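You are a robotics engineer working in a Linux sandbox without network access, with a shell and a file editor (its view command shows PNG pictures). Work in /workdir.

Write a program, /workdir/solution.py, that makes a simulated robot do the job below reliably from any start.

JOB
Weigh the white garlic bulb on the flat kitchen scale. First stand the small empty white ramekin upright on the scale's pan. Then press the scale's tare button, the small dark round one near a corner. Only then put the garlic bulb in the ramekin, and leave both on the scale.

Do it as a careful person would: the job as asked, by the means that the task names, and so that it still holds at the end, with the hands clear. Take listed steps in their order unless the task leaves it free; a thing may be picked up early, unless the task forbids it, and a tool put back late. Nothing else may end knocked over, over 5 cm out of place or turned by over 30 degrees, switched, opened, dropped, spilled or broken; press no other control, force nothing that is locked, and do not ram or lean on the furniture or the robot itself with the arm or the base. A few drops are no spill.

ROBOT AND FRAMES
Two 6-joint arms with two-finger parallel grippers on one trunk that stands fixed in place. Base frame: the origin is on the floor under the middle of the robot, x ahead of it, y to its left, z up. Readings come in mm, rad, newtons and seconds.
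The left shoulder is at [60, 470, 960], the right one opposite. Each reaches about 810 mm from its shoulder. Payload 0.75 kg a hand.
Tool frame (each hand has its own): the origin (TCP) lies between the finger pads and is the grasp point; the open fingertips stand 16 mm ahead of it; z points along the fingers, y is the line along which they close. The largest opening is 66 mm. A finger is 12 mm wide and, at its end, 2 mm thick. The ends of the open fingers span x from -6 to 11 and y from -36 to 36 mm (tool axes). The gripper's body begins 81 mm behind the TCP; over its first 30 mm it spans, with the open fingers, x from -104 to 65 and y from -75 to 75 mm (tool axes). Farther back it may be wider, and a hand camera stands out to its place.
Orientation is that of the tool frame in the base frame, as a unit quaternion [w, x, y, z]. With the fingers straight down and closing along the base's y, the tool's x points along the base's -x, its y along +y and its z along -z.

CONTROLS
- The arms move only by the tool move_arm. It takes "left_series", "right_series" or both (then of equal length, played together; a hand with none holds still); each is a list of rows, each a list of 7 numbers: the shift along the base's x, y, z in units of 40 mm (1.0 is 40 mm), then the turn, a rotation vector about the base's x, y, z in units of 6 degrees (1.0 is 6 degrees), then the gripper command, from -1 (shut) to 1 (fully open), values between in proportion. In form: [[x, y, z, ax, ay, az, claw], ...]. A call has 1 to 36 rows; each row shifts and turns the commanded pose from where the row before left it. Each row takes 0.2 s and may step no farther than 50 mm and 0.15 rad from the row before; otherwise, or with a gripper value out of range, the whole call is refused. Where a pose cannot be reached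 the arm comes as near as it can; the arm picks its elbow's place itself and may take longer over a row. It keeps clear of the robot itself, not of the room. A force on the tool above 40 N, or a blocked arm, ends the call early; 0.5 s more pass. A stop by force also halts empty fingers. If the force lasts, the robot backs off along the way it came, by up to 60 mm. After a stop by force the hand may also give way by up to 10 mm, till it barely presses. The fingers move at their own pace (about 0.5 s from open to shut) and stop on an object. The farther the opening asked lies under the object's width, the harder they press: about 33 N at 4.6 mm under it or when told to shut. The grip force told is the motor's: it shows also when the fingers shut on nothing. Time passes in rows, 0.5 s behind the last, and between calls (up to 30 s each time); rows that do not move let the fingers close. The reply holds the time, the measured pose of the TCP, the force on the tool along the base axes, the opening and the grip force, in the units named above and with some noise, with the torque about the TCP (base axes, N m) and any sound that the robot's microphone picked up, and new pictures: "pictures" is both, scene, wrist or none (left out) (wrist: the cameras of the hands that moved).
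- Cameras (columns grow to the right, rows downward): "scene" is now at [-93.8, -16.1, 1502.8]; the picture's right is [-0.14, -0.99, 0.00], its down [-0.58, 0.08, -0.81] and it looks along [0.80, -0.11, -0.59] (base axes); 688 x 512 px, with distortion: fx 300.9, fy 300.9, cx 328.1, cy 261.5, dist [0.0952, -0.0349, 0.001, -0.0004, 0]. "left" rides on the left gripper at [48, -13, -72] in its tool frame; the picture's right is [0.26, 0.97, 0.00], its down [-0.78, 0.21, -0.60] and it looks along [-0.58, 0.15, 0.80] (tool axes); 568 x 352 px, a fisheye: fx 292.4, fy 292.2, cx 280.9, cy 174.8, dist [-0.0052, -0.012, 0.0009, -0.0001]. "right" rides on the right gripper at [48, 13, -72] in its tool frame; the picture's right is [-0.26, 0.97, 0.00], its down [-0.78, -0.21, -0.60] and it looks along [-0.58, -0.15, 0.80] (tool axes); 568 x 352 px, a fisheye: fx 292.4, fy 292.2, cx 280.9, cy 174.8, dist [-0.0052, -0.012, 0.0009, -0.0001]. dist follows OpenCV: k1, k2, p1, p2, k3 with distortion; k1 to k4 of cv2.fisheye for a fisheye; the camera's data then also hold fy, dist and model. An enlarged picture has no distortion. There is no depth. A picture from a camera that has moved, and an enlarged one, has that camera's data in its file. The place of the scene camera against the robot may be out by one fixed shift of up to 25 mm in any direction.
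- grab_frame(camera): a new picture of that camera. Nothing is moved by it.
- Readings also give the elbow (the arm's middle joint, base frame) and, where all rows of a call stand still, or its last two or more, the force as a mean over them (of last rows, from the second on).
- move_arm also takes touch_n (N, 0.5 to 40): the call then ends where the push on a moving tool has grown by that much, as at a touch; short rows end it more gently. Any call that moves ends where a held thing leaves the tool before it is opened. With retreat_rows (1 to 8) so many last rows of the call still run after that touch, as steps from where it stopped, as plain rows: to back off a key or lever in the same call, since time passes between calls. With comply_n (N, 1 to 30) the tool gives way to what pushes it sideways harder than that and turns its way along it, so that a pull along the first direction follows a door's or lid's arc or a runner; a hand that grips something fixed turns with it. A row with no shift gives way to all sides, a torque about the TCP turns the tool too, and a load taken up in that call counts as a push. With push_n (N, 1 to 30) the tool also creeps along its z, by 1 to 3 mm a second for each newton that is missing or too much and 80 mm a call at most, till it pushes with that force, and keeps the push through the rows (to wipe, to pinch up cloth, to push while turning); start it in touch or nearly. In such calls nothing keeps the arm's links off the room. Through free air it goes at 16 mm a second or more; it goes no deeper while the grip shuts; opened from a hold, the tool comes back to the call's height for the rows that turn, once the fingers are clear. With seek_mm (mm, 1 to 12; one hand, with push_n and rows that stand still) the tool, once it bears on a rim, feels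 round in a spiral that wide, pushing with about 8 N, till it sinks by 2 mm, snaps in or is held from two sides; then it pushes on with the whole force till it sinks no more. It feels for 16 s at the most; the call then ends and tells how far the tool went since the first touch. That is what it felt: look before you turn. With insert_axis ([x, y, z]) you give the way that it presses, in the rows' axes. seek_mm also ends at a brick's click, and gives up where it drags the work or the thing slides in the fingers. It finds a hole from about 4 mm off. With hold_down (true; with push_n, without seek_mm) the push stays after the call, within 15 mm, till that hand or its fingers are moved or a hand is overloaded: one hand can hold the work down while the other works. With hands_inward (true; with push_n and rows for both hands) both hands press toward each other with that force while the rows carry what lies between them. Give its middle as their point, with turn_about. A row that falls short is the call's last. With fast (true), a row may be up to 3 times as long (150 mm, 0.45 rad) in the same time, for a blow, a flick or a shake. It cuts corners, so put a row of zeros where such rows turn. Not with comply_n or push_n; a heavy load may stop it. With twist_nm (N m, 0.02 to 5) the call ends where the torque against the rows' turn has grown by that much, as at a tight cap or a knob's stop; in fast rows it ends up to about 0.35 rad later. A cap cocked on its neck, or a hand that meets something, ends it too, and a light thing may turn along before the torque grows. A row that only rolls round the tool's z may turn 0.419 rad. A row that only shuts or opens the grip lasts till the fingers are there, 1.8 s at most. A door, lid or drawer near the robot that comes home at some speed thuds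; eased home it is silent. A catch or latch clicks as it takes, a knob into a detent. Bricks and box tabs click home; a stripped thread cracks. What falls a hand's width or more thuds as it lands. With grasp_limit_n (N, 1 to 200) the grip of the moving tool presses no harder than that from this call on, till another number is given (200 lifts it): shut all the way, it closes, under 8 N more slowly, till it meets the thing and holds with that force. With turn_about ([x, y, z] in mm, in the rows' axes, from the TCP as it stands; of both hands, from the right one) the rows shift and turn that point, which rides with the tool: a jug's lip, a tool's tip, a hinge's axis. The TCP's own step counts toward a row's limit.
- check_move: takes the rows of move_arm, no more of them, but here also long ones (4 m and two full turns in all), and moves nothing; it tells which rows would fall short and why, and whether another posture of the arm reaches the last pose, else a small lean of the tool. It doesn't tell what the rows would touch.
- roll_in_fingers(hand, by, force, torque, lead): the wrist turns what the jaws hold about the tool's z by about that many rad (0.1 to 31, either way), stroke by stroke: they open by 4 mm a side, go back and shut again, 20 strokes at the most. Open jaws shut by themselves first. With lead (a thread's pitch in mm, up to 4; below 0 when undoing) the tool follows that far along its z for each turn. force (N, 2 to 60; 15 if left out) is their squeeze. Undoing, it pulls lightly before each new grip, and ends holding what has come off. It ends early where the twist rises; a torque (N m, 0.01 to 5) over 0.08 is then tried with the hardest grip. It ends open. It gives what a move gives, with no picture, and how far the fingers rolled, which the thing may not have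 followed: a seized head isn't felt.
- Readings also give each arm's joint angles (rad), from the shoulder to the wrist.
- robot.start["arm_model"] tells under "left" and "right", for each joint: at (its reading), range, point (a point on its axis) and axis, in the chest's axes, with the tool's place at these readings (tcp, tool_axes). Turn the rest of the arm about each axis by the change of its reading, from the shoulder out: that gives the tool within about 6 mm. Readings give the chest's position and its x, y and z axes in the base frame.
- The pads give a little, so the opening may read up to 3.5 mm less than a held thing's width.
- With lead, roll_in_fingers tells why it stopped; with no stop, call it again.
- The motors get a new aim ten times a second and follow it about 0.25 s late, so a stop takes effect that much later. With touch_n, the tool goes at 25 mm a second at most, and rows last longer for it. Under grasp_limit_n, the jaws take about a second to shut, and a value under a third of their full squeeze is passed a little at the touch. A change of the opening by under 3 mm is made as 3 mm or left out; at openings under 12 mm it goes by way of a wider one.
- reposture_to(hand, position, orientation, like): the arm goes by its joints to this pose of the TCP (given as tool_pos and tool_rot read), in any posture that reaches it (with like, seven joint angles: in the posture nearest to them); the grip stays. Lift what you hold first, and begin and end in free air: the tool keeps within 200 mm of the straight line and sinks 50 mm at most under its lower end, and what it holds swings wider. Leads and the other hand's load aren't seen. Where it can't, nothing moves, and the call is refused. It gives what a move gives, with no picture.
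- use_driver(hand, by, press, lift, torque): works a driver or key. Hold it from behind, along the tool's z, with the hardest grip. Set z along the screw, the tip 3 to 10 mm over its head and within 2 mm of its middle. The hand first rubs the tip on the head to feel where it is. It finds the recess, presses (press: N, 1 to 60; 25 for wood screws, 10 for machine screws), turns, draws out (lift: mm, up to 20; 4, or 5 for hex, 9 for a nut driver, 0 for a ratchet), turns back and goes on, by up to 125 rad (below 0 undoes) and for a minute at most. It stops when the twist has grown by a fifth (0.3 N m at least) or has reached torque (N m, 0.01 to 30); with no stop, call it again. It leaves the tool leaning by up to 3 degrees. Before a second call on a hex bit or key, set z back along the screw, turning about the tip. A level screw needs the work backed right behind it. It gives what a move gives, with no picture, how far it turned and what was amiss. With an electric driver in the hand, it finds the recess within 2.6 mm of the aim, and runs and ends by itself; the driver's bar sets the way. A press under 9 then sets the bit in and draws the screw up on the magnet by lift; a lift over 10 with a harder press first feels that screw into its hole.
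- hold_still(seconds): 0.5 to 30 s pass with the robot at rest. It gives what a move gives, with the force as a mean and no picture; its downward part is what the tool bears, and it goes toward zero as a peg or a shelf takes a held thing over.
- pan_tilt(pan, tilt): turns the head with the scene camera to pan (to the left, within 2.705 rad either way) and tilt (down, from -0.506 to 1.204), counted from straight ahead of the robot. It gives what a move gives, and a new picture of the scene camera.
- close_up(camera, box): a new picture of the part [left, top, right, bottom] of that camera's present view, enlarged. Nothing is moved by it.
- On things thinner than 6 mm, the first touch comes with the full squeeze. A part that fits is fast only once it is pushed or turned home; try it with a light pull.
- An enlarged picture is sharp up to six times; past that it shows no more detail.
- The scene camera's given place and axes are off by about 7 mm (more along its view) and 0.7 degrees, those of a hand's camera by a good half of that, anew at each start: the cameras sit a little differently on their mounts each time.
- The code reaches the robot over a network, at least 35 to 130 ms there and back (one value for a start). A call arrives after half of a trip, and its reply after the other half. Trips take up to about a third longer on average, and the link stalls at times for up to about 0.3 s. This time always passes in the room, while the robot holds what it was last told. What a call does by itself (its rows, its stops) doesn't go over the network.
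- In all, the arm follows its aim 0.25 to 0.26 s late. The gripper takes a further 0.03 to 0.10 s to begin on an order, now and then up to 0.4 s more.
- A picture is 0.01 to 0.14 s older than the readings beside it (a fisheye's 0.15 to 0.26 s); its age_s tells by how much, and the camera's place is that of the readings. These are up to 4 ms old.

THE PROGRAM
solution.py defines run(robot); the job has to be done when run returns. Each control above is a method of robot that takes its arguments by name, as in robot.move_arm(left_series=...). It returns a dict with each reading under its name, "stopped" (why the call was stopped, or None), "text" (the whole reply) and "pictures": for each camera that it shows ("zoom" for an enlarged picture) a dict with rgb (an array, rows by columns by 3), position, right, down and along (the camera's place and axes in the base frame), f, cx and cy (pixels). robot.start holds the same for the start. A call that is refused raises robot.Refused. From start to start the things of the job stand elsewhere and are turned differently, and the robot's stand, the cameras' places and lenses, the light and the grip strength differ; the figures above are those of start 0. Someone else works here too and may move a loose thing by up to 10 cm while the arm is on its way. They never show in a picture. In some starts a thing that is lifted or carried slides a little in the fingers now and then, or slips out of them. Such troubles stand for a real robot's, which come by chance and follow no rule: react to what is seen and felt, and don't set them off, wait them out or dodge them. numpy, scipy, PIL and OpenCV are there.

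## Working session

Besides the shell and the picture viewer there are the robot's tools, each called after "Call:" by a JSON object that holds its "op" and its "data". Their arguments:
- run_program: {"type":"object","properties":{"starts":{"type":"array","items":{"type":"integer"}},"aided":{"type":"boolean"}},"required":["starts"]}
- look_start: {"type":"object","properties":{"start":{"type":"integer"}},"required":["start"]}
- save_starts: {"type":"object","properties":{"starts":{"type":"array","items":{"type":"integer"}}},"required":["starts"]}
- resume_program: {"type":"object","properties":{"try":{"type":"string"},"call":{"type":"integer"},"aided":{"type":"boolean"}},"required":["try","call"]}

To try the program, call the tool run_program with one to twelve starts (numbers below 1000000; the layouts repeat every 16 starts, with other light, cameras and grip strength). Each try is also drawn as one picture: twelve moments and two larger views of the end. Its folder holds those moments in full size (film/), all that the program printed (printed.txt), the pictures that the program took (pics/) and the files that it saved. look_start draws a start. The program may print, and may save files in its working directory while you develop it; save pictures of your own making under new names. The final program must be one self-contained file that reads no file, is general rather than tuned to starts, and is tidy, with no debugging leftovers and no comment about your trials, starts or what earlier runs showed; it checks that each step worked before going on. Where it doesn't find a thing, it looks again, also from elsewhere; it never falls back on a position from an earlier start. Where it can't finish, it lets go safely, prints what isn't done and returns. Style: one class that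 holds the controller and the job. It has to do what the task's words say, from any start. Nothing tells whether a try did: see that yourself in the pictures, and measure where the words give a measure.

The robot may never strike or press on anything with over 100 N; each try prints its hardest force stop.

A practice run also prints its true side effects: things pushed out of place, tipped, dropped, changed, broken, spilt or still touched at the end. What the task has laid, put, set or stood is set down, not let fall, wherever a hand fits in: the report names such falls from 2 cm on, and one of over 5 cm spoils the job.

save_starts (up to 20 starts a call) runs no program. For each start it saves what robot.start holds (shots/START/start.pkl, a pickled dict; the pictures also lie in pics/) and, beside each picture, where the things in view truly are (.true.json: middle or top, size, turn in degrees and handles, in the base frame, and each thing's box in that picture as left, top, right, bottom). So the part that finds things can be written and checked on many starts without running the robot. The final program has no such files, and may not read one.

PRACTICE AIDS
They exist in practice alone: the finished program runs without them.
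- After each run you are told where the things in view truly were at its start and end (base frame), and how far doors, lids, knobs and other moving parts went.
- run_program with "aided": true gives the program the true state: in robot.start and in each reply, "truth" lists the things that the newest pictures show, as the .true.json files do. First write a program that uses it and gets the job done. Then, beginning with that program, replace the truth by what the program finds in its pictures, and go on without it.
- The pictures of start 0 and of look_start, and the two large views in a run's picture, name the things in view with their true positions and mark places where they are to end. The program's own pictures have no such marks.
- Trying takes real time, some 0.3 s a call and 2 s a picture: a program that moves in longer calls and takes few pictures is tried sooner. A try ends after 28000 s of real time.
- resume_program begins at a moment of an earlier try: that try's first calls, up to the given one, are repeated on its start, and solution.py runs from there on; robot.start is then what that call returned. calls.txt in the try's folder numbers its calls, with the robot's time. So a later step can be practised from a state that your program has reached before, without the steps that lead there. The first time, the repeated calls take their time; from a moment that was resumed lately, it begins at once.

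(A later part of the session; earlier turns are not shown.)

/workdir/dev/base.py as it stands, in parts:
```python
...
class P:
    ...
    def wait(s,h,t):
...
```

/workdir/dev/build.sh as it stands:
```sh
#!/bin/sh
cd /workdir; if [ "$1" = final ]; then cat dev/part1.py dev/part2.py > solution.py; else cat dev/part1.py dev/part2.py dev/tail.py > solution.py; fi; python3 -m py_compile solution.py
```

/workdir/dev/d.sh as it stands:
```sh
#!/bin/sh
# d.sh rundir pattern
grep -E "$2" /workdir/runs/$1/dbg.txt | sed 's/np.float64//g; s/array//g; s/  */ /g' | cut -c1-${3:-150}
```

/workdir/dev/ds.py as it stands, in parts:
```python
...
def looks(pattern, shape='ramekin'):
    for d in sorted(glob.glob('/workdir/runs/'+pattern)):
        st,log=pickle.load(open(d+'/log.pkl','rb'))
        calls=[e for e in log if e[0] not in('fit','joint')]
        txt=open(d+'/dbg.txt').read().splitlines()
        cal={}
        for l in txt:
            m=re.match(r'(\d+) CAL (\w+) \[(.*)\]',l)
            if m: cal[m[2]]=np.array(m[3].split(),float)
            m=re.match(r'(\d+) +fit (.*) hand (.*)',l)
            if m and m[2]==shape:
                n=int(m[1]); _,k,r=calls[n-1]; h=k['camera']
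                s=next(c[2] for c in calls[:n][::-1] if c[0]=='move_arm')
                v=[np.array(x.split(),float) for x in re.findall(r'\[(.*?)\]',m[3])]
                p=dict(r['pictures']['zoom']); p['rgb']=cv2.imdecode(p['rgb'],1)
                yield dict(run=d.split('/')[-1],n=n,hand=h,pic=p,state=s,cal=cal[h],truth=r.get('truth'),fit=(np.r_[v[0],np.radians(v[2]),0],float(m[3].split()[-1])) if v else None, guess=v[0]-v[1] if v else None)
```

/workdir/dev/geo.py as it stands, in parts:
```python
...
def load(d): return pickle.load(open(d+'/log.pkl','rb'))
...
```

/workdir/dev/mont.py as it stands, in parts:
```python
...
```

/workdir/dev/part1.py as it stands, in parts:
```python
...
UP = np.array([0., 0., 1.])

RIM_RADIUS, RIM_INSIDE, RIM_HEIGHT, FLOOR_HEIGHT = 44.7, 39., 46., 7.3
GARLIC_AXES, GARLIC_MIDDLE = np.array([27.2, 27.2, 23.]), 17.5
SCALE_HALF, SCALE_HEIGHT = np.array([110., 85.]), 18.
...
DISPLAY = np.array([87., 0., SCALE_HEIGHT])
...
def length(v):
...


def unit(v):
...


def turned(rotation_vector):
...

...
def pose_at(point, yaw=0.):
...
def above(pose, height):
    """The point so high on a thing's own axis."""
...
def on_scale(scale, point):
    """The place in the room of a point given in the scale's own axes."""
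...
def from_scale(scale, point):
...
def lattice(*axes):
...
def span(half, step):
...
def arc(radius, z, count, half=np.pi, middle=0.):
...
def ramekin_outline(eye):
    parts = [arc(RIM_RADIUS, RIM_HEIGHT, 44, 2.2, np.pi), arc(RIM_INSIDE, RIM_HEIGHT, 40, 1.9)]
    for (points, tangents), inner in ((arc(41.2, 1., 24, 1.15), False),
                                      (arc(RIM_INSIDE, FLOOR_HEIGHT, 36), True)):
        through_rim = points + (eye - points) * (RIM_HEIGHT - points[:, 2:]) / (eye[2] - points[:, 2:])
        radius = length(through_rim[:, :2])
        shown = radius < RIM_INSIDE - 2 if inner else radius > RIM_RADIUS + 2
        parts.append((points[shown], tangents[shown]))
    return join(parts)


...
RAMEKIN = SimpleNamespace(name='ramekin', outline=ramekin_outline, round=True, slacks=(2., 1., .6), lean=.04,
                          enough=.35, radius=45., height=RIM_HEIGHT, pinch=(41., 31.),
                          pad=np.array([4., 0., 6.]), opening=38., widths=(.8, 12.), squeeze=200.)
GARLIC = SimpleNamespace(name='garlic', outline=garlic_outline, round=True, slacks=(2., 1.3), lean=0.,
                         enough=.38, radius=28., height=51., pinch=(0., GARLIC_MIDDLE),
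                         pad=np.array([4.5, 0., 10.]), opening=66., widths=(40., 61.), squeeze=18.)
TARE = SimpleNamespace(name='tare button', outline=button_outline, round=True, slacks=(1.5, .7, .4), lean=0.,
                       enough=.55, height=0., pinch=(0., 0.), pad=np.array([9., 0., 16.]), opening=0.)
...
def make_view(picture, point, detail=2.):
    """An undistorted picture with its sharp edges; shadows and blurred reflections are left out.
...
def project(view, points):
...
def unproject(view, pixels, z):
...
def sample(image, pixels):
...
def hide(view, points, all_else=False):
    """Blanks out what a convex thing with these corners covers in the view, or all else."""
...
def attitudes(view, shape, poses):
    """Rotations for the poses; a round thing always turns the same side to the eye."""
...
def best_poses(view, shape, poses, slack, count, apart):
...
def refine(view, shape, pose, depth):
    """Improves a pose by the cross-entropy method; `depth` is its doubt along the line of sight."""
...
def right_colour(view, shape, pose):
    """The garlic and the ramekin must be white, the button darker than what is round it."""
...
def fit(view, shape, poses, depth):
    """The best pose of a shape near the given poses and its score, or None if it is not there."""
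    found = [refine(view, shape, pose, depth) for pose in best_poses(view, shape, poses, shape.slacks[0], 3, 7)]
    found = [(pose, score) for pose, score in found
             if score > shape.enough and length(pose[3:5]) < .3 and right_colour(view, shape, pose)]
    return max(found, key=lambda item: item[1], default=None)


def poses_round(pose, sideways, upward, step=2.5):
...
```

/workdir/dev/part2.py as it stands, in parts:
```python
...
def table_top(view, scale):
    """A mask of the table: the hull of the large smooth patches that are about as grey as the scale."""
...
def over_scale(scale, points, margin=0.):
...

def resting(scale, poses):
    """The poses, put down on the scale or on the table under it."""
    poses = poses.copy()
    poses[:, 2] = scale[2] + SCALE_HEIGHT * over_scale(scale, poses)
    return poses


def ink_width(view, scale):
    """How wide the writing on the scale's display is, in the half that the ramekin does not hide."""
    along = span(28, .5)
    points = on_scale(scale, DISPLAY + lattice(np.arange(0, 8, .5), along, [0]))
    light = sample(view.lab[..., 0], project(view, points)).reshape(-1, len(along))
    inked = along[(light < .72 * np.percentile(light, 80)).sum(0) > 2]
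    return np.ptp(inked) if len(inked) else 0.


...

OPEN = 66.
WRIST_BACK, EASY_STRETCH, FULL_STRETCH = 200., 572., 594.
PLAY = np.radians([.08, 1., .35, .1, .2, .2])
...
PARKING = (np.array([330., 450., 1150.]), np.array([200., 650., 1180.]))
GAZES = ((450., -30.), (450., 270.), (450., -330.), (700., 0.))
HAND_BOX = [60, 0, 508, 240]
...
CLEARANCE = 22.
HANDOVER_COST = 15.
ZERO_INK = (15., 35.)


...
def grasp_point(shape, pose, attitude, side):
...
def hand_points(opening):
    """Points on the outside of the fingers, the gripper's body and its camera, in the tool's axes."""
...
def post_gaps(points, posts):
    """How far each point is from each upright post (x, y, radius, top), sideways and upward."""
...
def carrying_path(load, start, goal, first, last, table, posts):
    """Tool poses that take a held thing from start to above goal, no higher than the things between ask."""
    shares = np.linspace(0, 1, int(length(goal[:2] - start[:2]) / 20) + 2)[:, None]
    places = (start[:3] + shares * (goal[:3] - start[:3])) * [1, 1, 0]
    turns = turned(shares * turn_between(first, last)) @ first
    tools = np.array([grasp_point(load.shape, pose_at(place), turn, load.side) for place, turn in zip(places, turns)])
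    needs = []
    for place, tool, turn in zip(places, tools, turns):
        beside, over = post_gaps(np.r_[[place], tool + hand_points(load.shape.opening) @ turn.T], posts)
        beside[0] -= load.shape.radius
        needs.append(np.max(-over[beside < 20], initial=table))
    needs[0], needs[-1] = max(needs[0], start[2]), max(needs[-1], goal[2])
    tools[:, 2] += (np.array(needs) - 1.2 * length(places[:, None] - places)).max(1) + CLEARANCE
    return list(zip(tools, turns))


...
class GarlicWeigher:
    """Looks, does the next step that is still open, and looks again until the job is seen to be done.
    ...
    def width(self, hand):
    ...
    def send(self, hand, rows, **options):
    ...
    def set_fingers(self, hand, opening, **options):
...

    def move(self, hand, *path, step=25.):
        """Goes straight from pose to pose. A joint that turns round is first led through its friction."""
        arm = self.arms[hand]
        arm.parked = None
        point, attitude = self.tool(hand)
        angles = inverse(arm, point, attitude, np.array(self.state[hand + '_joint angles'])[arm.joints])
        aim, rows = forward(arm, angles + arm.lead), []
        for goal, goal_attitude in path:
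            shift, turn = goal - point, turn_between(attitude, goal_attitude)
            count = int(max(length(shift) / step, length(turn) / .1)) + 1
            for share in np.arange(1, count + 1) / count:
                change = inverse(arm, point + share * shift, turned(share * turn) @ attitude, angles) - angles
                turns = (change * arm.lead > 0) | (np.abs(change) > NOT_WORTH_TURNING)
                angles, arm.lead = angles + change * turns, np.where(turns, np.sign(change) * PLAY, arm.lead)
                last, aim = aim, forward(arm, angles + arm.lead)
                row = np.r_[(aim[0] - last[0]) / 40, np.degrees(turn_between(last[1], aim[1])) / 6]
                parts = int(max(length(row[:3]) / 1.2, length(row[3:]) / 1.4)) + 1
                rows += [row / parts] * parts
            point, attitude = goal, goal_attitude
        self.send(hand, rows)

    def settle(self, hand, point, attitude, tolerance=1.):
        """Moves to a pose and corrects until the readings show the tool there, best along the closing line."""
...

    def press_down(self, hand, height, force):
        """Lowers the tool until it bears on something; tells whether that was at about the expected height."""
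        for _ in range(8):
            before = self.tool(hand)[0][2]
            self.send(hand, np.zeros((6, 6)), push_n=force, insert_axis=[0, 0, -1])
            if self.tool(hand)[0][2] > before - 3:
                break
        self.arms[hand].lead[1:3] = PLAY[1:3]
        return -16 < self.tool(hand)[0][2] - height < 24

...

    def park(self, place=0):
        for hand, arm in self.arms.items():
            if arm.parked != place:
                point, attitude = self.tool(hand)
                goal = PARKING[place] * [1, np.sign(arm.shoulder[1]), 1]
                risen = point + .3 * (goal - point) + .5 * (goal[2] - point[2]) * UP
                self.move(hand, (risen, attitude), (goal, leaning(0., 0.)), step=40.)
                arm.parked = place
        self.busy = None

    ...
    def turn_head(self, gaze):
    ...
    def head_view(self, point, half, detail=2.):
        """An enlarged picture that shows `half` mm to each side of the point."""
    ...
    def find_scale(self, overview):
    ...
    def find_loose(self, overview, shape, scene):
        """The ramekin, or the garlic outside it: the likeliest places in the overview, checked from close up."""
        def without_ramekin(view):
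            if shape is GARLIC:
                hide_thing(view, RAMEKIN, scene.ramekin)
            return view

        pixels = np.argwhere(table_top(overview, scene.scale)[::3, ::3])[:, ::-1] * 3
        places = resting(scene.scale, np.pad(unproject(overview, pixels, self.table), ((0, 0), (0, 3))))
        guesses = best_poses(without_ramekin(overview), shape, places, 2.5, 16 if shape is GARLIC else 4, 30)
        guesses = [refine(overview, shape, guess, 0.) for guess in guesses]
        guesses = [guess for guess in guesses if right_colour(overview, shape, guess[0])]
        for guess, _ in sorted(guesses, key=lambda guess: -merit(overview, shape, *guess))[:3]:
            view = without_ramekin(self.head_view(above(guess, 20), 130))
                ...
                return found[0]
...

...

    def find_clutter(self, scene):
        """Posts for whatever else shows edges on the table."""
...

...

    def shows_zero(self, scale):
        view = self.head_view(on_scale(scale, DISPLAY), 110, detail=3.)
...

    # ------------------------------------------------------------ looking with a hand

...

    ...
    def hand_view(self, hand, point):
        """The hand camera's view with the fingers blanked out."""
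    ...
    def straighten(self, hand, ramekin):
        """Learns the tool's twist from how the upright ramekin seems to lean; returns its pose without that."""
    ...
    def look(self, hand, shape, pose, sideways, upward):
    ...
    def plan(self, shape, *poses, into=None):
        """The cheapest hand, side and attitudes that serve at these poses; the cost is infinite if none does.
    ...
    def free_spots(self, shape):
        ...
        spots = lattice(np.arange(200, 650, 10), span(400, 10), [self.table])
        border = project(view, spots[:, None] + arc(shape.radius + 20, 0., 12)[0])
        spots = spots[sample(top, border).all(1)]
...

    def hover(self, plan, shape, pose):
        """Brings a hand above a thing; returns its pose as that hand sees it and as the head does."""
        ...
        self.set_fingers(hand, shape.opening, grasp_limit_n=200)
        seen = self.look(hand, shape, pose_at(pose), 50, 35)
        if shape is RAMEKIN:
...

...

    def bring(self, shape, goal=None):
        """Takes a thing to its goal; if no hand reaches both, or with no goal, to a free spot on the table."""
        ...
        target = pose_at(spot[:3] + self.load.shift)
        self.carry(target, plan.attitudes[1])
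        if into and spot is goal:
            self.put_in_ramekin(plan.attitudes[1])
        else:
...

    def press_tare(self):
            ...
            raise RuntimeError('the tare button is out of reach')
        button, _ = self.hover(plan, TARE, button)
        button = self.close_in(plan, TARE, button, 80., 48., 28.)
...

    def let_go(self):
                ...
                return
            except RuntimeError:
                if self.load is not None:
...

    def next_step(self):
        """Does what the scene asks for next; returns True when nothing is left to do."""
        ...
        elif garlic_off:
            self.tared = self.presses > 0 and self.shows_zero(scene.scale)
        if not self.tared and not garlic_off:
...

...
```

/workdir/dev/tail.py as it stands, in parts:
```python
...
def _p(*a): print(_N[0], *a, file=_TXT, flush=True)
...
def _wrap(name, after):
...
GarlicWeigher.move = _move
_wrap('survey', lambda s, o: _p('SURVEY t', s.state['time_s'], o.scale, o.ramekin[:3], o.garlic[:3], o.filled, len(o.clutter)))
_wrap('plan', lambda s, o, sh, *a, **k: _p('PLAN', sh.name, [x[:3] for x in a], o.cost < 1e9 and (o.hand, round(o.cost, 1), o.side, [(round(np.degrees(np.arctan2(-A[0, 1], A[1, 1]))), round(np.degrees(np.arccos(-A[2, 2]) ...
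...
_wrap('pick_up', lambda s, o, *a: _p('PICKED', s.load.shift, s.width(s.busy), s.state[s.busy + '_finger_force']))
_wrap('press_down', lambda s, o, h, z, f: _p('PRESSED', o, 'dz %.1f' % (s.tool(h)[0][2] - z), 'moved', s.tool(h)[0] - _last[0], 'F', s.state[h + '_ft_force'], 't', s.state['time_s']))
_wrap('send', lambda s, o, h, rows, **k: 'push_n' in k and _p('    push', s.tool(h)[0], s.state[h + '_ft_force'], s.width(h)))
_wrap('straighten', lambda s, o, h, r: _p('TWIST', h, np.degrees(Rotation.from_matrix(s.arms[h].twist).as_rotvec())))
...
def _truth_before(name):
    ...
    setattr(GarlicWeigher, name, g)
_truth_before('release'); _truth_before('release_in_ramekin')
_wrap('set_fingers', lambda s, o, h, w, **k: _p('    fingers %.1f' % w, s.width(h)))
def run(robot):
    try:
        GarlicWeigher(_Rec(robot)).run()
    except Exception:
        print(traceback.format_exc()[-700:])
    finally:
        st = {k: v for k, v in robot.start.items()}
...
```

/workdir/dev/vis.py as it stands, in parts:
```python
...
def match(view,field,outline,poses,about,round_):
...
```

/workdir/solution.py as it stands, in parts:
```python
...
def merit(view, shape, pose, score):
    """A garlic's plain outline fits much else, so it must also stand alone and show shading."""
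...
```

View /workdir/dev/m1.png

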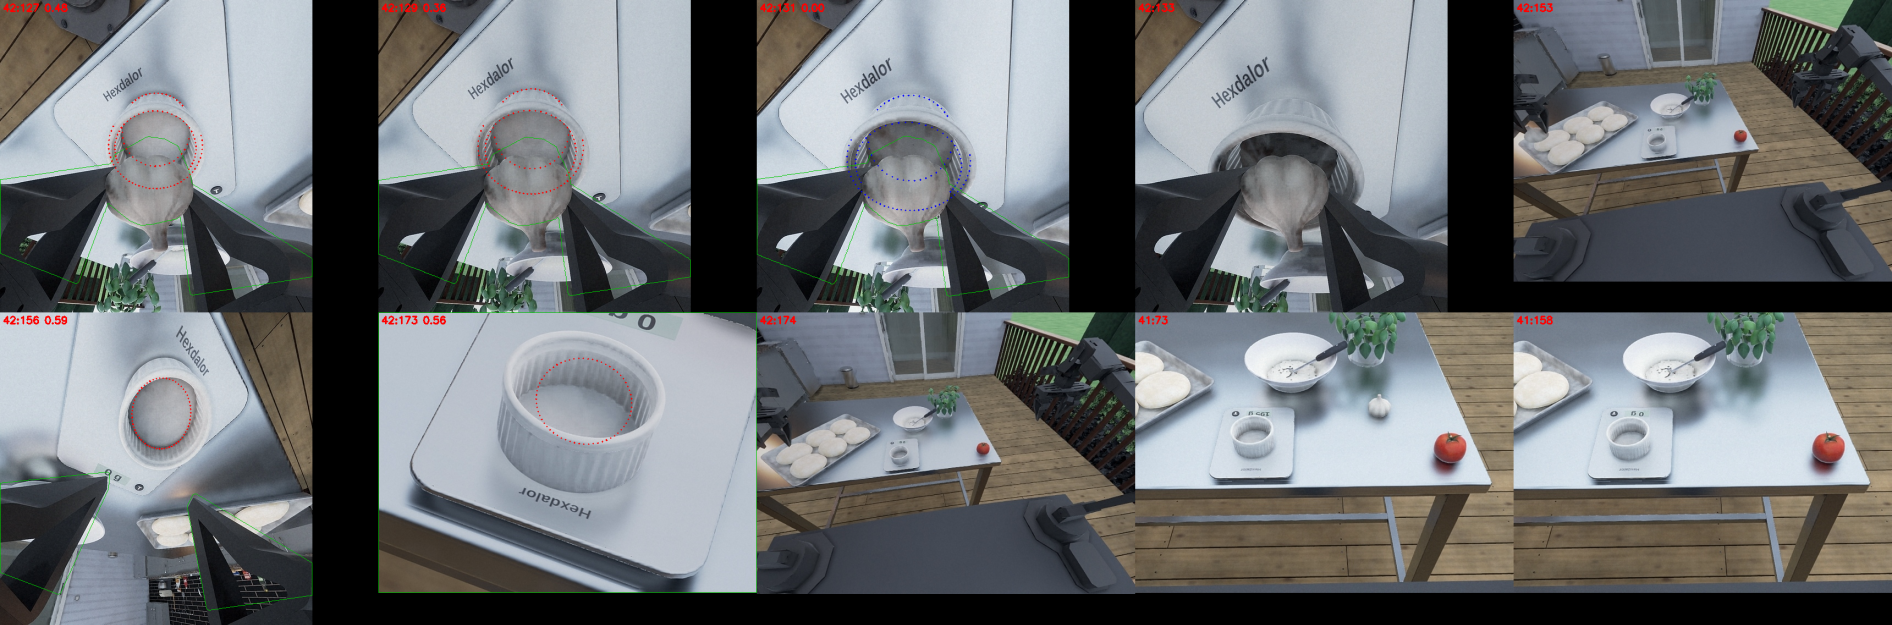

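```bash
cd /workdir; for s in 36 43 40; do echo == $s; dev/d.sh 012_start$s 'LETGO|ramekin hand|TWIST|PICK|TRUTH' 112 | sed 's/RuntimeError: //; s/fit ramekin hand//' | head -30; done; dev/d.sh 012_start36 'mv' | awk '$1>=20 && $1<=26'| cut -c1-120;  dev/d.sh 012_start40 '.' | grep -B5 'LETGO.*held' | cut -c1-120
```

```text
== 36
11  [ 433.4 -140.1 904.9] d[ 5.3 -2.7 5.7] lean[-5.5 -3.2] 0.74
11 TWIST right [-5.2 -1.3 3.5]
14  [ 429.2 -125.8 901.6] d[ 3.4 1.2 -0.9] lean[-0. -0.2] 0.73
16  [ 434.2 -125.8 898.7] d[ 5. 0. -2.9] lean[ 0.4 -1.1] 0.72
18  [ 434.1 -127.6 898.7] d[-0.1 -1.8 -0. ] lean[ 0.2 -1.1] 0.70
21 PICKED [ 6. 9.5 -0.5] 6.9 32.7
23 LETGO the right arm was stopped: stopped in row 9 (right hand): the held thing left the tool; t
34  NONE
34 LETGO the left hand does not see the ramekin
44  NONE
44 LETGO the left hand does not see the ramekin
54  NONE
54 LETGO the left hand does not see the ramekin
64  [435.6 -31.9 909.8] d[-4.6 8.2 9.9] lean[16. -0.7] 0.65
64 TWIST left [ 5.9 -14.5 -3.2]
67  [430.5 -63.7 912.4] d[-3.5 3.2 -9.1] lean[2. 0.9] 0.65
69  [430.6 -57.5 908.9] d[ 0.1 6.2 -3.6] lean[-0. 0.6] 0.64
71  [431.3 -48.1 905.8] d[ 0.7 9.4 -3.1] lean[0.3 0.6] 0.66
74 PICKED [-9.5 -8. 5.9] 5.9 33.0
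81 TRUTH at release [('r', [435.0, 65.0, 949.0], 12), ('g', [387.0, -251.0, 926.0], 0)]
121 PICKED [8.8 3.6 1. ] 54.9 16.0
125  [434.9 62.1 913.9] d[-5. -1.3 -4.1] lean[0.2 0. ] 0.63
127  [434.9 63.9 913. ] d[-0. 1.8 -0.9] lean[ 0.3 -0.4] 0.56
129  [435.4 63.9 913.1] d[0.4 0. 0.1] lean[ 0.4 -0.5] 0.60
131 TRUTH at release_in_ramekin [('r', [435.0, 63.0, 941.0], 0), ('g', [432.0, 59.0, 967.0], 28)]
== 43
12  [403.5 -49.9 907.3] d[ -1.9 -20.7 -2.6] lean[-0.2 0.8] 0.61
12 TWIST left [-0.8 -0.1 0.3]
15  [406.3 -51. 905.5] d[ 0.6 -1.6 -2.3] lean[-0.4 -1.1] 0.55
17  [408. -51.8 903.3] d[ 1.7 -0.9 -2.3] lean[-3.2 -1.6] 0.52
19  [407.6 -50.6 901.7] d[-0.4 1.2 -1.5] lean[-3.1 -1.5] 0.47
22 PICKED [ 2.1 -21.2 -8.1] 6.0 32.8
28 TRUTH at release [('r', [446.0, 116.0, 942.0], 1), ('g', [413.0, -165.0, 926.0], 0)]
69 PICKED [ 8.5 -18.9 -13.2] 56.8 16.3
75 TRUTH at release [('r', [446.0, 116.0, 941.0], 0), ('g', [400.0, -34.0, 926.0], 0)]
98 PICKED [ 1.6 -19.5 -9.5] 54.4 15.9
102  [444.1 109.2 895.9] d[ 2.5 -1.8 -22.6] lean[-0.8 0.3] 0.47
102 LETGO the left hand does not see the ramekin
109 TRUTH at release [('r', [446.0, 116.0, 941.0], 0), ('g', [400.0, -33.0, 926.0], 0)]
132 PICKED [ 2.1 -19.4 -8.9] 54.4 16.3
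136  [444.4 110.3 905. ] d[ 2.5 -0.7 -14.2] lean[-1.2 -0.7] 0.51
136 LETGO the left hand does not see the ramekin
142 TRUTH at release [('r', [446.0, 116.0, 941.0], 0), ('g', [398.0, -35.0, 926.0], 0)]
164 PICKED [ 3.7 -20.1 -10.3] 54.4 16.8
168  [444.6 109.6 893.3] d[ 1. -0.9 -24.3] lean[-0.9 0.4] 0.48
168 LETGO the left hand does not see the ramekin
174 TRUTH at release [('r', [446.0, 116.0, 941.0], 0), ('g', [396.0, -35.0, 926.0], 1)]
196 PICKED [ 2.6 -19.6 -9. ] 54.4 16.0
200  [443.4 111.6 909.6] d[ 0.8 0.6 -9.3] lean[-0.2 -1.2] 0.48
202  [443.6 111.9 909.6] d[0.2 0.3 0.1] lean[ 0.2 -1.9] 0.50
204  NONE
206 TRUTH at release_in_ramekin [('r', [447.0, 116.0, 941.0], 0), ('g', [446.0, 117.0, 963.0], 4)]
== 40
11  [517.6 -93.6 906.5] d[ -4.4 -11.3 -4.1] lean[2.5 1.1] 0.84
11 TWIST right [ 2. 0.8 -1.6]
14  [ 527. -120.3 903.2] d[ 7. -21.1 -0.9] lean[ 0.6 -0.5] 0.72
14 LETGO the ramekin has moved
24  [ 523.4 -183.7 897.4] d[-12.3 -15.6 -13.5] lean[-0.1 2.2] 0.83
24 TWIST right [ 2.4 -1.4 -2. ]
27  [ 532.5 -184.3 898.4] d[ 3.6 -0.8 -2.3] lean[ 0. -0.3] 0.76
29  [ 535.4 -183.8 898.1] d[ 2.9 0.4 -0.2] lean[-0. -1.3] 0.77
31  [ 535.9 -183.3 898.3] d[0.5 0.6 0.2] lean[-0. -1.3] 0.70
34 PICKED [ 0.1 -15.2 -12.6] 7.1 27.1
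35 LETGO the right arm was stopped: stopped in row 6 (right hand): the held thing left the tool; t
45  [ 524.9 -190.2 901.7] d[ -7.8 -14.9 -9. ] lean[0.1 0.2] 0.83
45 TWIST right [ 2.5 -1.6 -2.1]
48  [ 529.6 -191.9 897.7] d[ 4.2 -1.6 -4.4] lean[-0.3 -0.5] 0.78
50  [ 532.6 -190.9 898. ] d[2.9 1.1 0.2] lean[-0.1 -1.6] 0.77
52  [ 533.1 -190.5 898.6] d[0.6 0.3 0.6] lean[-0.1 -1.6] 0.70
55 PICKED [ -0.9 -16.6 -12.1] 7.6 27.1
62 TRUTH at release [('r', [440.0, 64.0, 943.0], 3), ('g', [516.0, -259.0, 926.0], 0)]
102 PICKED [ 1.1 -11.3 -13.6] 55.9 15.6
106  [442.1 60.8 922.7] d[2.6 2.1 7.7] lean[ 2.6 -1.3] 0.58
108  [442.4 57.8 918.1] d[ 0.2 -2.9 -4.6] lean[ 1.7 -1.7] 0.52
110  [443.2 58.5 919.3] d[0.8 0.7 1.2] lean[ 2.7 -1.5] 0.58
112 TRUTH at release_in_ramekin [('r', [439.0, 63.0, 941.0], 0), ('g', [434.0, 55.0, 975.0], 28)]
22 mv r d [ 0. 0. 22.] err [ 0.1 -0.3 -5.1] F [2.1, 1.5, -11.6] w 6.8 z 954.6
25 mv r d [-24.2 -46.1 73.4] err [ 1.5 3.8 -0.8] F [11.4, 17.7, 2.0] w 10.0 z 1053.8
26 mv r d [ -55.7 -445.6 96.2] err [ 0.6 -1.3 8.8] F [-10.0, -0.8, -11.4] w 10.0 z 1158.8
30 mv r d [ 20.9 7.4 -14.9] err [-0.4 -0.4 -1. ] F [-13.1, -9.4, -0.3] w 37.9 z 952.2
31 fit ramekin hand [ 535.9 -183.3 898.3] d[0.5 0.6 0.2] lean[-0. -1.3] 0.70
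32 mv r d [ 14.4 5.2 -15.7] err [ 0.7 -1. -0.6] F [-13.7, -9.4, 0.2] w 37.9 z 935.9
33 fingers 0.0 7.1
34 PICKED [ 0.1 -15.2 -12.6] 7.1 27.1
35 LETGO RuntimeError: the right arm was stopped: stopped in row 6 (right hand): the held thing left the tool; the comma
```

```bash
cd /workdir; python3 dev/vf.py 4 0.6 012_start36:29,34,64,71 012_start43:102,136,200,204 012_start36:18,129 012_start40:31,110; python3 - <<'E'
import pickle
st,log=pickle.load(open('/workdir/runs/012_start36/log.pkl','rb'))
calls=[e for e in log if e[0] not in('fit','joint')]
print([t for t in calls[28][2]['truth'] if t['name'] in('ramekin','garlic bulb')])
E
```

```text
[{'name': 'ramekin', 'centre': [436.0, -40.0, 934.0], 'size': [90.0, 88.0, 46.0], 'yaw': 13.0, 'tilt': 18, 'foot_top_z': [896.0, 972.0]}, {'name': 'garlic bulb', 'centre': [387.0, -251.0, 926.0], 'size': [56.0, 56.0, 51.0], 'yaw': 106.0, 'tilt': 0, 'foot_top_z': [900.0, 951.0]}]
```

View /workdir/dev/m1.png

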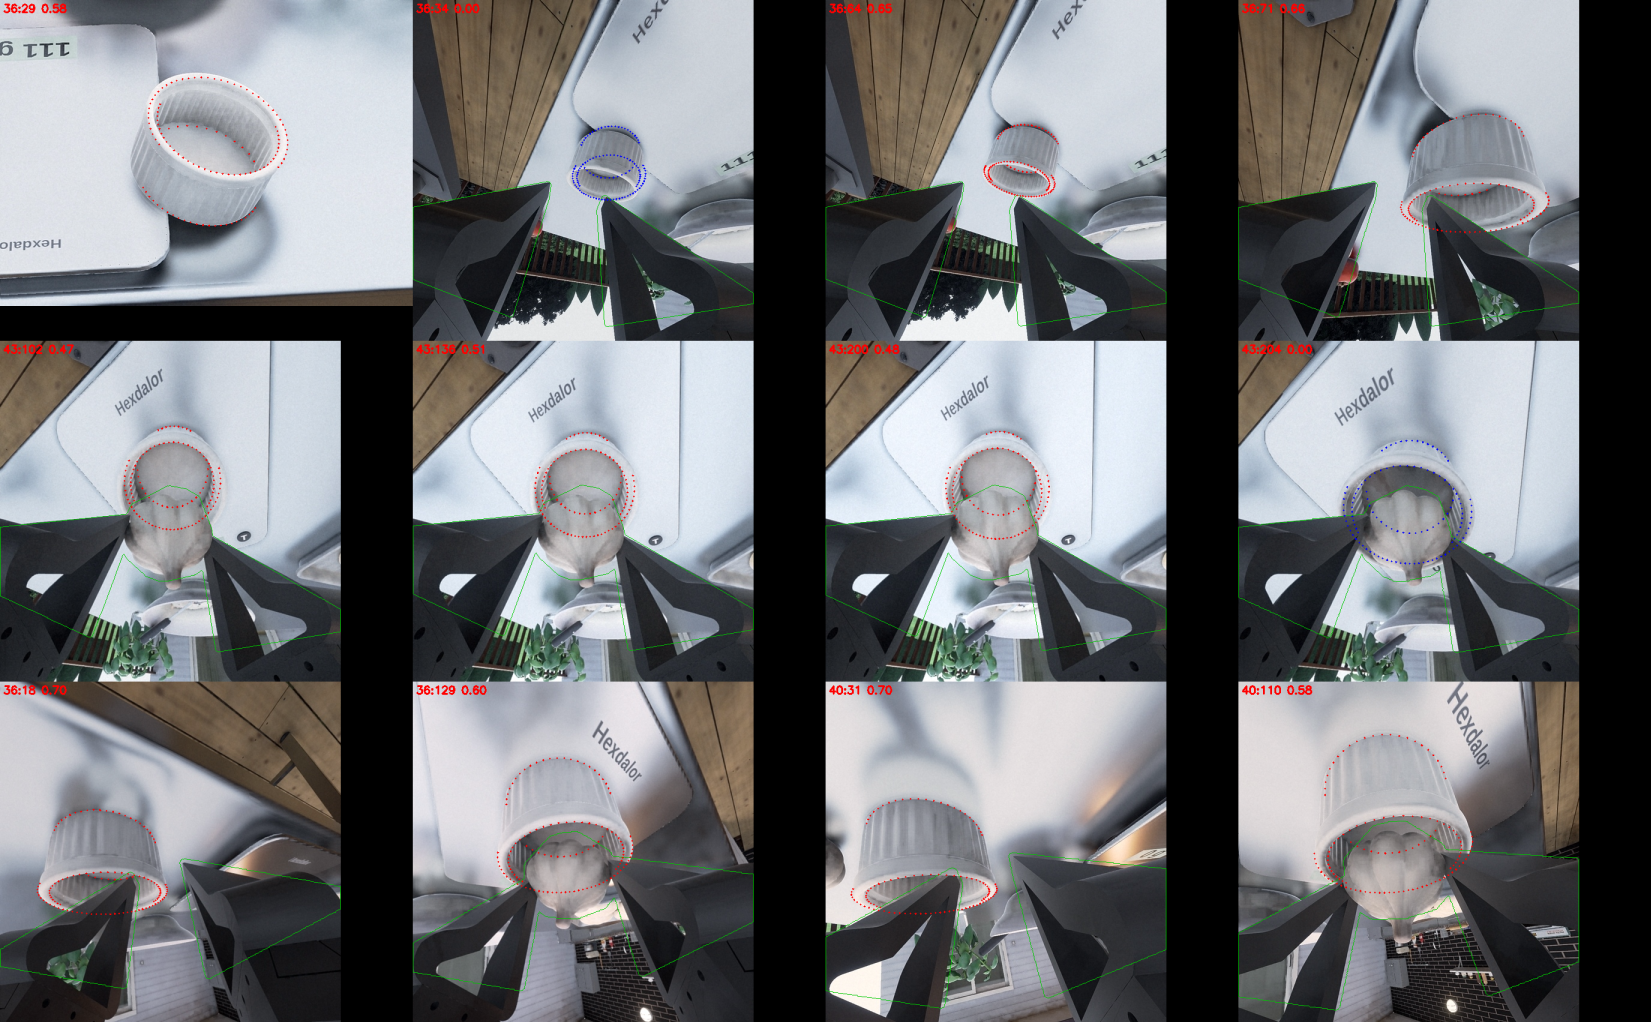

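```bash
cd /workdir; cat > dev/x.py <<'E'
import sys,time,re,pickle,glob; sys.path.insert(0,'/workdir/dev')
from part1 import *
np.set_printoptions(suppress=True,precision=2,linewidth=200)
res={0:[],1:[]}
for d in sorted(glob.glob('/workdir/runs/01[012]*')):
    st,log=pickle.load(open(d+'/log.pkl','rb')); calls=[e for e in log if e[0] not in('fit','joint')]
    seen={0:0,1:0}
    for l in open(d+'/dbg.txt'):
        m=re.match(r'(\d+) +fit ramekin head \[(.*?)\] d.*lean\[(.*?)\]',l)
        if not m: continue
        r=calls[int(m[1])-1][2]; T={t['name']:np.array(t['centre']) for t in r['truth']}
        if 'ramekin' not in T or T['ramekin'][2]<940: continue
        full=int('garlic bulb' in T and length(T['garlic bulb']-T['ramekin'])<25)
        if seen[full]>=2: continue
        seen[full]+=1
        ram=np.r_[np.array(m[2].split(),float),np.radians(np.array(m[3].split(),float)),0]
        p=dict(r['pictures']['zoom']); p['rgb']=cv2.imdecode(p['rgb'],1)
        floor=pose_at(above(ram,FLOOR_HEIGHT)); v=make_view(p,floor)
        for h in (RIM_HEIGHT,RIM_HEIGHT-7): hide(v,ram[:3]+arc(RIM_INSIDE,h,30)[0],all_else=True)
        f=fit(v,GARLIC,poses_round(floor,12,0),0.)
        # edge density on the middle of the floor
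        pts=floor[:3]+lattice(span(28,2),span(28,2),[0]); pts=pts[length(pts-floor[:3])<28]; px=project(v,pts); o=sample(v.open,px)>.9
        res[full].append((f[1] if f else 0, sample(length(v.edges),px)[o].mean()))
for k in res: print(k); print(np.array(res[k]).T)
E
python3 dev/x.py; grep -h "ink" runs/01[012]*/dbg.txt | awk '{print $3}' | sort -n | uniq -c | tr '\n' ' '
```

```text
      2 0.0      17 28.0      56 28.5       8 41.0       3 41.5 Traceback (most recent call last):
  File "/workdir/dev/x.py", line 11, in <module>
    r=calls[int(m[1])-1][2]; T={t['name']:np.array(t['centre']) for t in r['truth']}
                                                   ~^^^^^^^^^^
KeyError: 'centre'
```

```bash
cd /workdir; sed -i "s/for t in r\['truth'\]}/for t in r['truth'] if 'centre' in t}/" dev/x.py; python3 dev/x.py
```

```text
0
[[0.47 0.47 0.43 0.43 0.48 0.44 0.53 0.54 0.6  0.6  0.   0.   0.51 0.51 0.46 0.47 0.   0.   0.53 0.52 0.39 0.   0.48 0.41 0.   0.39]
 [0.06 0.06 0.03 0.04 0.06 0.06 0.08 0.08 0.12 0.11 0.02 0.02 0.06 0.06 0.1  0.09 0.02 0.02 0.08 0.07 0.02 0.02 0.04 0.04 0.01 0.01]]
1
[[0.78 0.68 0.8  0.82 0.81 0.79 0.75 0.74 0.62 0.71 0.72]
 [0.18 0.13 0.2  0.15 0.18 0.07 0.18 0.18 0.12 0.18 0.08]]
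```

```bash
cd /workdir; cat > dev/x.py <<'E'
import sys,time,re,pickle,glob; sys.path.insert(0,'/workdir/dev')
import solution as S
from solution import *
np.set_printoptions(suppress=True,precision=2,linewidth=200)
res={0:[],1:[]}
for d in sorted(glob.glob('/workdir/runs/01[012]*')):
    st,log=pickle.load(open(d+'/log.pkl','rb')); calls=[e for e in log if e[0] not in('fit','joint')]
    seen={0:[],1:[]}
    for l in open(d+'/dbg.txt'):
        m=re.match(r'(\d+) +fit garlic head \[(.*?)\] d.*lean\[(.*?)\] (.*)',l)
        if not m: continue
        r=calls[int(m[1])-1][2]; T={t['name']:np.array(t['centre']) for t in r['truth'] if 'centre' in t}
        g=pose_at(np.array(m[2].split(),float))
        if g[2]>0 and 'ramekin' in T and length(T['ramekin'][:2]-g[:2])<42: continue
        true=int('garlic bulb' in T and length(T['garlic bulb'][:2]-g[:2])<50)
        if any(length(g-q)<10 for q in seen[true]): continue
        seen[true].append(g)
        p=dict(r['pictures']['zoom']); p['rgb']=cv2.imdecode(p['rgb'],1)
        v=make_view(p,g); res[true].append((float(m[4]),merit(v,GARLIC,g,float(m[4]))))
for k in res: print(k); print(np.array(res[k]).T)
E
cd /tmp && cp /workdir/solution.py /tmp/solution.py && sed -i 's#^import solution as S#sys.path.insert(0,"/tmp")#' /workdir/dev/x.py && python3 /workdir/dev/x.py
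```

```text
0
[[0.43 0.41 0.46 0.46 0.38 0.38 0.45 0.66 0.51 0.56]
 [0.19 0.25 0.35 0.33 0.   0.25 0.34 0.49 0.18 0.2 ]]
1
[[0.78 0.79 0.74 0.76 0.76 0.78 0.74 0.8  0.6  0.75 0.8  0.66 0.65 0.79 0.78 0.82 0.61 0.8  0.75 0.69 0.69 0.74 0.67 0.71]
 [0.73 0.73 0.69 0.7  0.71 0.68 0.65 0.75 0.53 0.68 0.74 0.6  0.6  0.61 0.69 0.78 0.54 0.71 0.72 0.66 0.57 0.66 0.63 0.68]]
```

```bash
cd /workdir; cp dev/part2.py dev/part2_v2.py; python3 - <<'E'
p='dev/part2.py'; s=open(p).read()
def rep(a,b,n=1):
    global s
    assert s.count(a)>=1,a
    s=s.replace(a,b)
def between(a,b,new):
    global s
    i=s.index(a); j=s.index(b,i); s=s[:i]+new+s[j:]
between("def resting(","def ink_width(",'''def resting(scale, shape, poses):
    """The poses, put down on the scale or the table; the ramekin may also be propped on the scale's edge."""
    poses = poses * [1, 1, 0, 0, 0, 0]
    poses[:, 2] = scale[2] + SCALE_HEIGHT * over_scale(scale, poses)
    if shape is not RAMEKIN:
        return poses
    edge = on_scale(scale, np.clip(from_scale(scale, poses[:, :3]), [*-SCALE_HALF, 0], [*SCALE_HALF, 0]))
    outward = (poses[:, :3] - edge) * [1, 1, 0]
    near = (1 < length(outward)) & (length(outward) < FOOT_RADIUS)
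    propped, outward = poses[near], outward[near]
    slope = SCALE_HEIGHT / (FOOT_RADIUS + length(outward))
    propped[:, 2] += FOOT_RADIUS * slope
    propped[:, 3:] = np.cross(UP, unit(outward)) * slope[:, None]
    return np.r_[poses, propped]


''')
rep("ZERO_INK = (15., 35.)\n","ZERO_INK, TWO_DIGITS_INK = (15., 35.), (35., 49.)\n")
between("    needs = []\n","    needs[0], needs[-1]",'''    gaps = []
    for place, tool, turn in zip(places, tools, turns):
        beside, over = post_gaps(np.r_[[place], tool + hand_points(load.shape.opening) @ turn.T], posts)
        beside[0] -= load.shape.radius
        gaps.append((beside, over))
    margin = np.clip(np.minimum(gaps[0][0], gaps[-1][0]) - 2, 3, 20)
    needs = [np.max(-over[beside < margin], initial=table) for beside, over in gaps]
''')
between("    def press_down(","    def park(",'''    def press_down(self, hand, force):
        """Lowers the tool until it bears on something; returns its height."""
        for _ in range(8):
            before = self.tool(hand)[0][2]
            self.send(hand, np.zeros((6, 6)), push_n=force, insert_axis=[0, 0, -1])
            if self.tool(hand)[0][2] > before - 3:
                break
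        self.arms[hand].lead[1:3] = PLAY[1:3]
        return self.tool(hand)[0][2]

    def back_off(self, hand, distance):
        """Draws the tool back; a short way is repeated until the joints' play is used up."""
        start = self.tool(hand)[0][2]
        for _ in range(10):
            point, attitude = self.tool(hand)
            self.move(hand, (point - distance * attitude[:, 2], attitude), step=15.)
            if self.tool(hand)[0][2] > start + 2:
                break

''')
between("        places = resting(","    def find_clutter(",'''        places = resting(scene.scale, shape, np.pad(unproject(overview, pixels, self.table), ((0, 0), (0, 3))))
        guesses = best_poses(without_ramekin(overview), shape, places, 2.5, 16 if shape is GARLIC else 4, 30)
        guesses = [refine(overview, shape, guess, 0.) for guess in guesses]
        guesses = [guess for guess in guesses if right_colour(overview, shape, guess[0])]
        for guess, _ in sorted(guesses, key=lambda guess: -merit(overview, shape, *guess))[:3]:
            view = without_ramekin(self.head_view(above(guess, 20), 130))
            found = fit(view, shape, resting(scene.scale, shape, poses_round(guess, 22, 0)), 0.)
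            if found and merit(view, shape, *found) > .42:
                return found[0] if length(found[0][3:5]) > .13 else pose_at(found[0])
        return None

    def find_in_ramekin(self, scene, enough):
        floor = pose_at(above(scene.ramekin, FLOOR_HEIGHT))
        view = self.head_view(floor, 110)
        for height in (RIM_HEIGHT, RIM_HEIGHT - 7):
            hide(view, scene.ramekin[:3] + arc(RIM_INSIDE, height, 30)[0], all_else=True)
        found = fit(view, GARLIC, poses_round(floor, 12, 0), 0.)
        return found[0] if found and found[1] > enough else None

    def find_garlic(self, overview, scene):
        """Sets scene.garlic. Where the tared scale shows its weight, it can only be on the pan or in the ramekin."""
        scene.garlic = self.find_loose(overview, GARLIC, scene)
        if not self.tared or scene.shows_zero:
            return
        if scene.garlic is None or (scene.shows_weight and not over_scale(scene.scale, scene.garlic)):
            inside = self.find_in_ramekin(scene, .45 if scene.shows_weight else .62)
            if inside is not None:
                scene.garlic, scene.filled = inside, True

    def read_display(self, scene):
        ink = ink_width(self.head_view(on_scale(scene.scale, DISPLAY), 110, detail=3.), scene.scale)
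        scene.shows_zero, scene.shows_weight = (low < ink <= high for low, high in (ZERO_INK, TWO_DIGITS_INK))

    def survey(self):
        """Finds the scale, the ramekin and the garlic, from other sides and with the arms elsewhere if need be."""
        scene = SimpleNamespace(scale=None, ramekin=None, garlic=None, filled=False, views=[])
        for place, gaze in [(place, gaze) for place in range(len(PARKING)) for gaze in GAZES]:
            self.park(place)
            self.turn_head(gaze)
            overview = self.head_view(np.r_[gaze, self.table], 420)
            if scene.scale is None:
                scene.scale = self.find_scale(overview)
                if scene.scale is None:
                    continue
                self.table = scene.scale[2]
                self.read_display(scene)
            scene.views.append((overview, table_top(overview, scene.scale)))
            if scene.ramekin is None:
                scene.ramekin = self.find_loose(overview, RAMEKIN, scene)
            if scene.ramekin is not None:
                self.find_garlic(overview, scene)
            if scene.garlic is not None:
                scene.clutter = self.find_clutter(scene)
                self.turn_head(GAZES[0])
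                return scene
        missing = next(name for name in ('scale', 'ramekin', 'garlic') if getattr(scene, name) is None)
        raise RuntimeError(f'the {missing} is nowhere to be seen')

''')
between("    def shows_zero(","    # ------------------------------------------------------------ looking with a hand","")
rep("arc(shape.radius + 20, 0., 12)","arc(68., 0., 12)")
between("        seen = self.look(hand, shape, pose_at(pose), 50, 35)","    def bring(",'''        seen = self.look(hand, shape, pose, 50, 35)
        if shape is RAMEKIN and not pose[3:].any():
            seen = self.straighten(hand, seen)
        if shape is not TARE:
            again = fit(self.head_view(pose, 150), shape, poses_round(pose, 55, 0), 0.)
            pose = pose if again is None else again[0]
        return seen, pose

    def close_in(self, plan, shape, pose, attitude, *backs):
        """Nears a thing along the fingers and looks at it anew from each of these distances."""
        for back in backs:
            point = grasp_point(shape, pose, attitude, plan.side)
            self.move(plan.hand, (point - back * attitude[:, 2], attitude), step=12.)
            before, pose = pose, self.look(plan.hand, shape, pose, 15, 10)
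            if length(pose[:3] - before[:3]) > 9 + back / 8:
                raise RuntimeError(f'the {shape.name} has moved')
        return pose

    def check_hold(self, shape):
        if not shape.widths[0] < self.width(self.busy) < shape.widths[1]:
            raise RuntimeError(f'the {shape.name} is not properly in the fingers')

    def pick_up(self, plan, shape, start):
        pose, start = self.hover(plan, shape, start)
        attitude = turned(pose[3:] * [1, 1, 0]) @ plan.attitudes[0]
        pose = self.close_in(plan, shape, pose, attitude, 80., 48., 22.)
        self.settle(plan.hand, grasp_point(shape, pose, attitude, plan.side), attitude)
        self.set_fingers(plan.hand, 0, grasp_limit_n=shape.squeeze)
        self.wait(plan.hand)
        self.check_hold(shape)
        self.load = SimpleNamespace(shape=shape, side=plan.side, shift=(pose - start)[:3],
                                    way_back=(pose, plan.attitudes[0]))

    def holding_at(self, pose, attitude):
        return grasp_point(self.load.shape, pose, attitude, self.load.side)

    def carry(self, goal, attitude):
        """Takes the held thing to above a goal that is given as the hand sees it."""
        hand, load = self.busy, self.load
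        tcp, now = self.tool(hand)
        posts = self.posts(load.shape) + np.insert(load.shift, 2, 0)
        start = tcp - self.holding_at(np.zeros(6), now)
        path = carrying_path(load, start, goal, now, attitude, self.table + load.shift[2], posts)
        self.settle(hand, *path[0], tolerance=2.)
        self.move(hand, *path[1:])

    def set_down(self, goal, attitude):
        shape, point = self.load.shape, self.holding_at(goal, attitude)
        self.move(self.busy, (point + 9 * UP, attitude), step=8.)
        if not -16 < self.press_down(self.busy, 4.) - point[2] < 24:
            raise RuntimeError(f'the {shape.name} was not borne at the height of its place')
        self.release(shape.opening)

    def put_in_ramekin(self, attitude):
        """Centres the fingers in the ramekin and lowers the garlic as far as they fit."""
        hand = self.busy
        ramekin = pose_at(self.scene.ramekin[:3] + self.load.shift)
        for lift, doubt in ((CLEARANCE, 30), (6, 8), (-8, 4)):
            over_rim = pose_at(above(ramekin, RIM_HEIGHT) + lift * UP)
            self.move(hand, (self.holding_at(over_rim, attitude), attitude), step=8.)
            self.check_hold(GARLIC)
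            tcp, now = self.tool(hand)
            view = self.hand_view(hand, ramekin)
            hide(view, tcp + now @ GARLIC.pad + 1.15 * GARLIC_AXES * unit(lattice(*[(-2, -1, 1, 2)] * 3)))
            found = fit(view, RAMEKIN, poses_round(ramekin, doubt, 0), 0.)
            if found is not None:
                ramekin = found[0]
            elif lift == CLEARANCE:
                raise RuntimeError(f'the {hand} hand does not see the ramekin')
        rim = self.holding_at(pose_at(above(ramekin, RIM_HEIGHT)), attitude)
        self.move(hand, (rim - 17 * UP, attitude), step=5.)
        if self.press_down(hand, 2.) > rim[2] - 12:
            raise RuntimeError('the garlic does not go into the ramekin')
        self.release(NARROW_RELEASE)

    def release(self, opening):
        """Opens and draws back. Fingers that the rim hinders ease off and rise a little, lest they lift the ramekin."""
        hand, self.load = self.busy, None
        for _ in range(8):
            self.set_fingers(hand, opening)
            if self.width(hand) > opening - 1:
                break
            self.set_fingers(hand, min(self.width(hand), opening - 3.5))
            self.back_off(hand, 4.)
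        self.back_off(hand, 90.)

''')
rep("OPEN = 66.\n","OPEN, NARROW_RELEASE, EMPTY = 66., 62., .8\n")
rep("    def move(self, hand, *path",'''    def wait(self, hand):
        self.send(hand, np.zeros((3, 6)))

    def move(self, hand, *path''')
rep("        self.carry(target, plan.attitudes[1])\n","        self.carry(target, plan.attitudes[1])\n        self.check_hold(shape)\n")
between("        button, _ = self.hover(plan, TARE, button)","    def next_step(",'''        attitude = plan.attitudes[0]
        button, _ = self.hover(plan, TARE, button)
        button = self.close_in(plan, TARE, button, attitude, 80., 48., 28.)
        self.settle(plan.hand, grasp_point(TARE, button, attitude, 1) + 8 * UP, attitude)
        self.presses += 1
        self.press_down(plan.hand, min(5. * self.presses, 30.))
        self.back_off(plan.hand, 90.)

    def let_go(self):
        """Leaves the busy hand empty and clear; what it holds goes back to where it was taken, or else straight down."""
        hand, load = self.busy, self.load
        if hand is None:
            return
        self.wait(hand)
        if load is not None and self.width(hand) > EMPTY:
            way_back, load.way_back = load.way_back, None
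            if way_back:
                self.carry(*way_back)
            self.press_down(hand, 4.)
        self.release(max(self.arms[hand].opening, min(self.width(hand) + 16, OPEN)))

''')
rep("self.presses > 0 and self.shows_zero(scene.scale)","self.presses > 0 and scene.shows_zero")
open(p,'w').write(s)
p='dev/part1.py'; s=open(p).read()
rep("length(pose[3:5]) < .3 ","length(pose[3:5]) < .55 ")
rep("RIM_RADIUS, RIM_INSIDE, RIM_HEIGHT, FLOOR_HEIGHT = 44.7, 39., 46., 7.3","RIM_RADIUS, RIM_INSIDE, RIM_HEIGHT, FOOT_RADIUS, FLOOR_HEIGHT = 44.7, 39., 46., 41.2, 7.3")
rep("arc(41.2, 1., 24, 1.15)","arc(FOOT_RADIUS, 1., 24, 1.15)")
open(p,'w').write(s)
p='dev/tail.py'; s=open(p).read()
between("_wrap('press_down'","_wrap('send'","_wrap('press_down', lambda s, o, h, f: _p('PRESSED', f, 'z %.1f' % o, 'moved', s.tool(h)[0] - _last[0], 'F', s.state[h + '_ft_force'], 't', s.state['time_s']))\n")
rep("_truth_before('release'); _truth_before('release_in_ramekin')","""_truth_before('release')
_sf = GarlicWeigher.set_fingers
def _set_fingers(s, h, w, **k):
    _sf(s, h, w, **k)
    if w == NARROW_RELEASE and 'truth' in s.robot.start:
        r = s.robot.close_up(camera=s.busy, box=HAND_BOX)
        _p('OPENED', s.width(h), 'z', s.tool(h)[0][2], [(t['name'][0], t['centre'], t.get('tilt')) for t in r['truth'] if t['name'] in ('ramekin', 'garlic bulb')])
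GarlicWeigher.set_fingers = _set_fingers""")
rep("o.ramekin[:3], o.garlic[:3]","o.ramekin[:3], np.degrees(o.ramekin[3:5]), o.garlic[:3]")
rep("o.scale, ","o.scale[:3], ")
open(p,'w').write(s)
E
dev/build.sh
```

```text
(no output)
```

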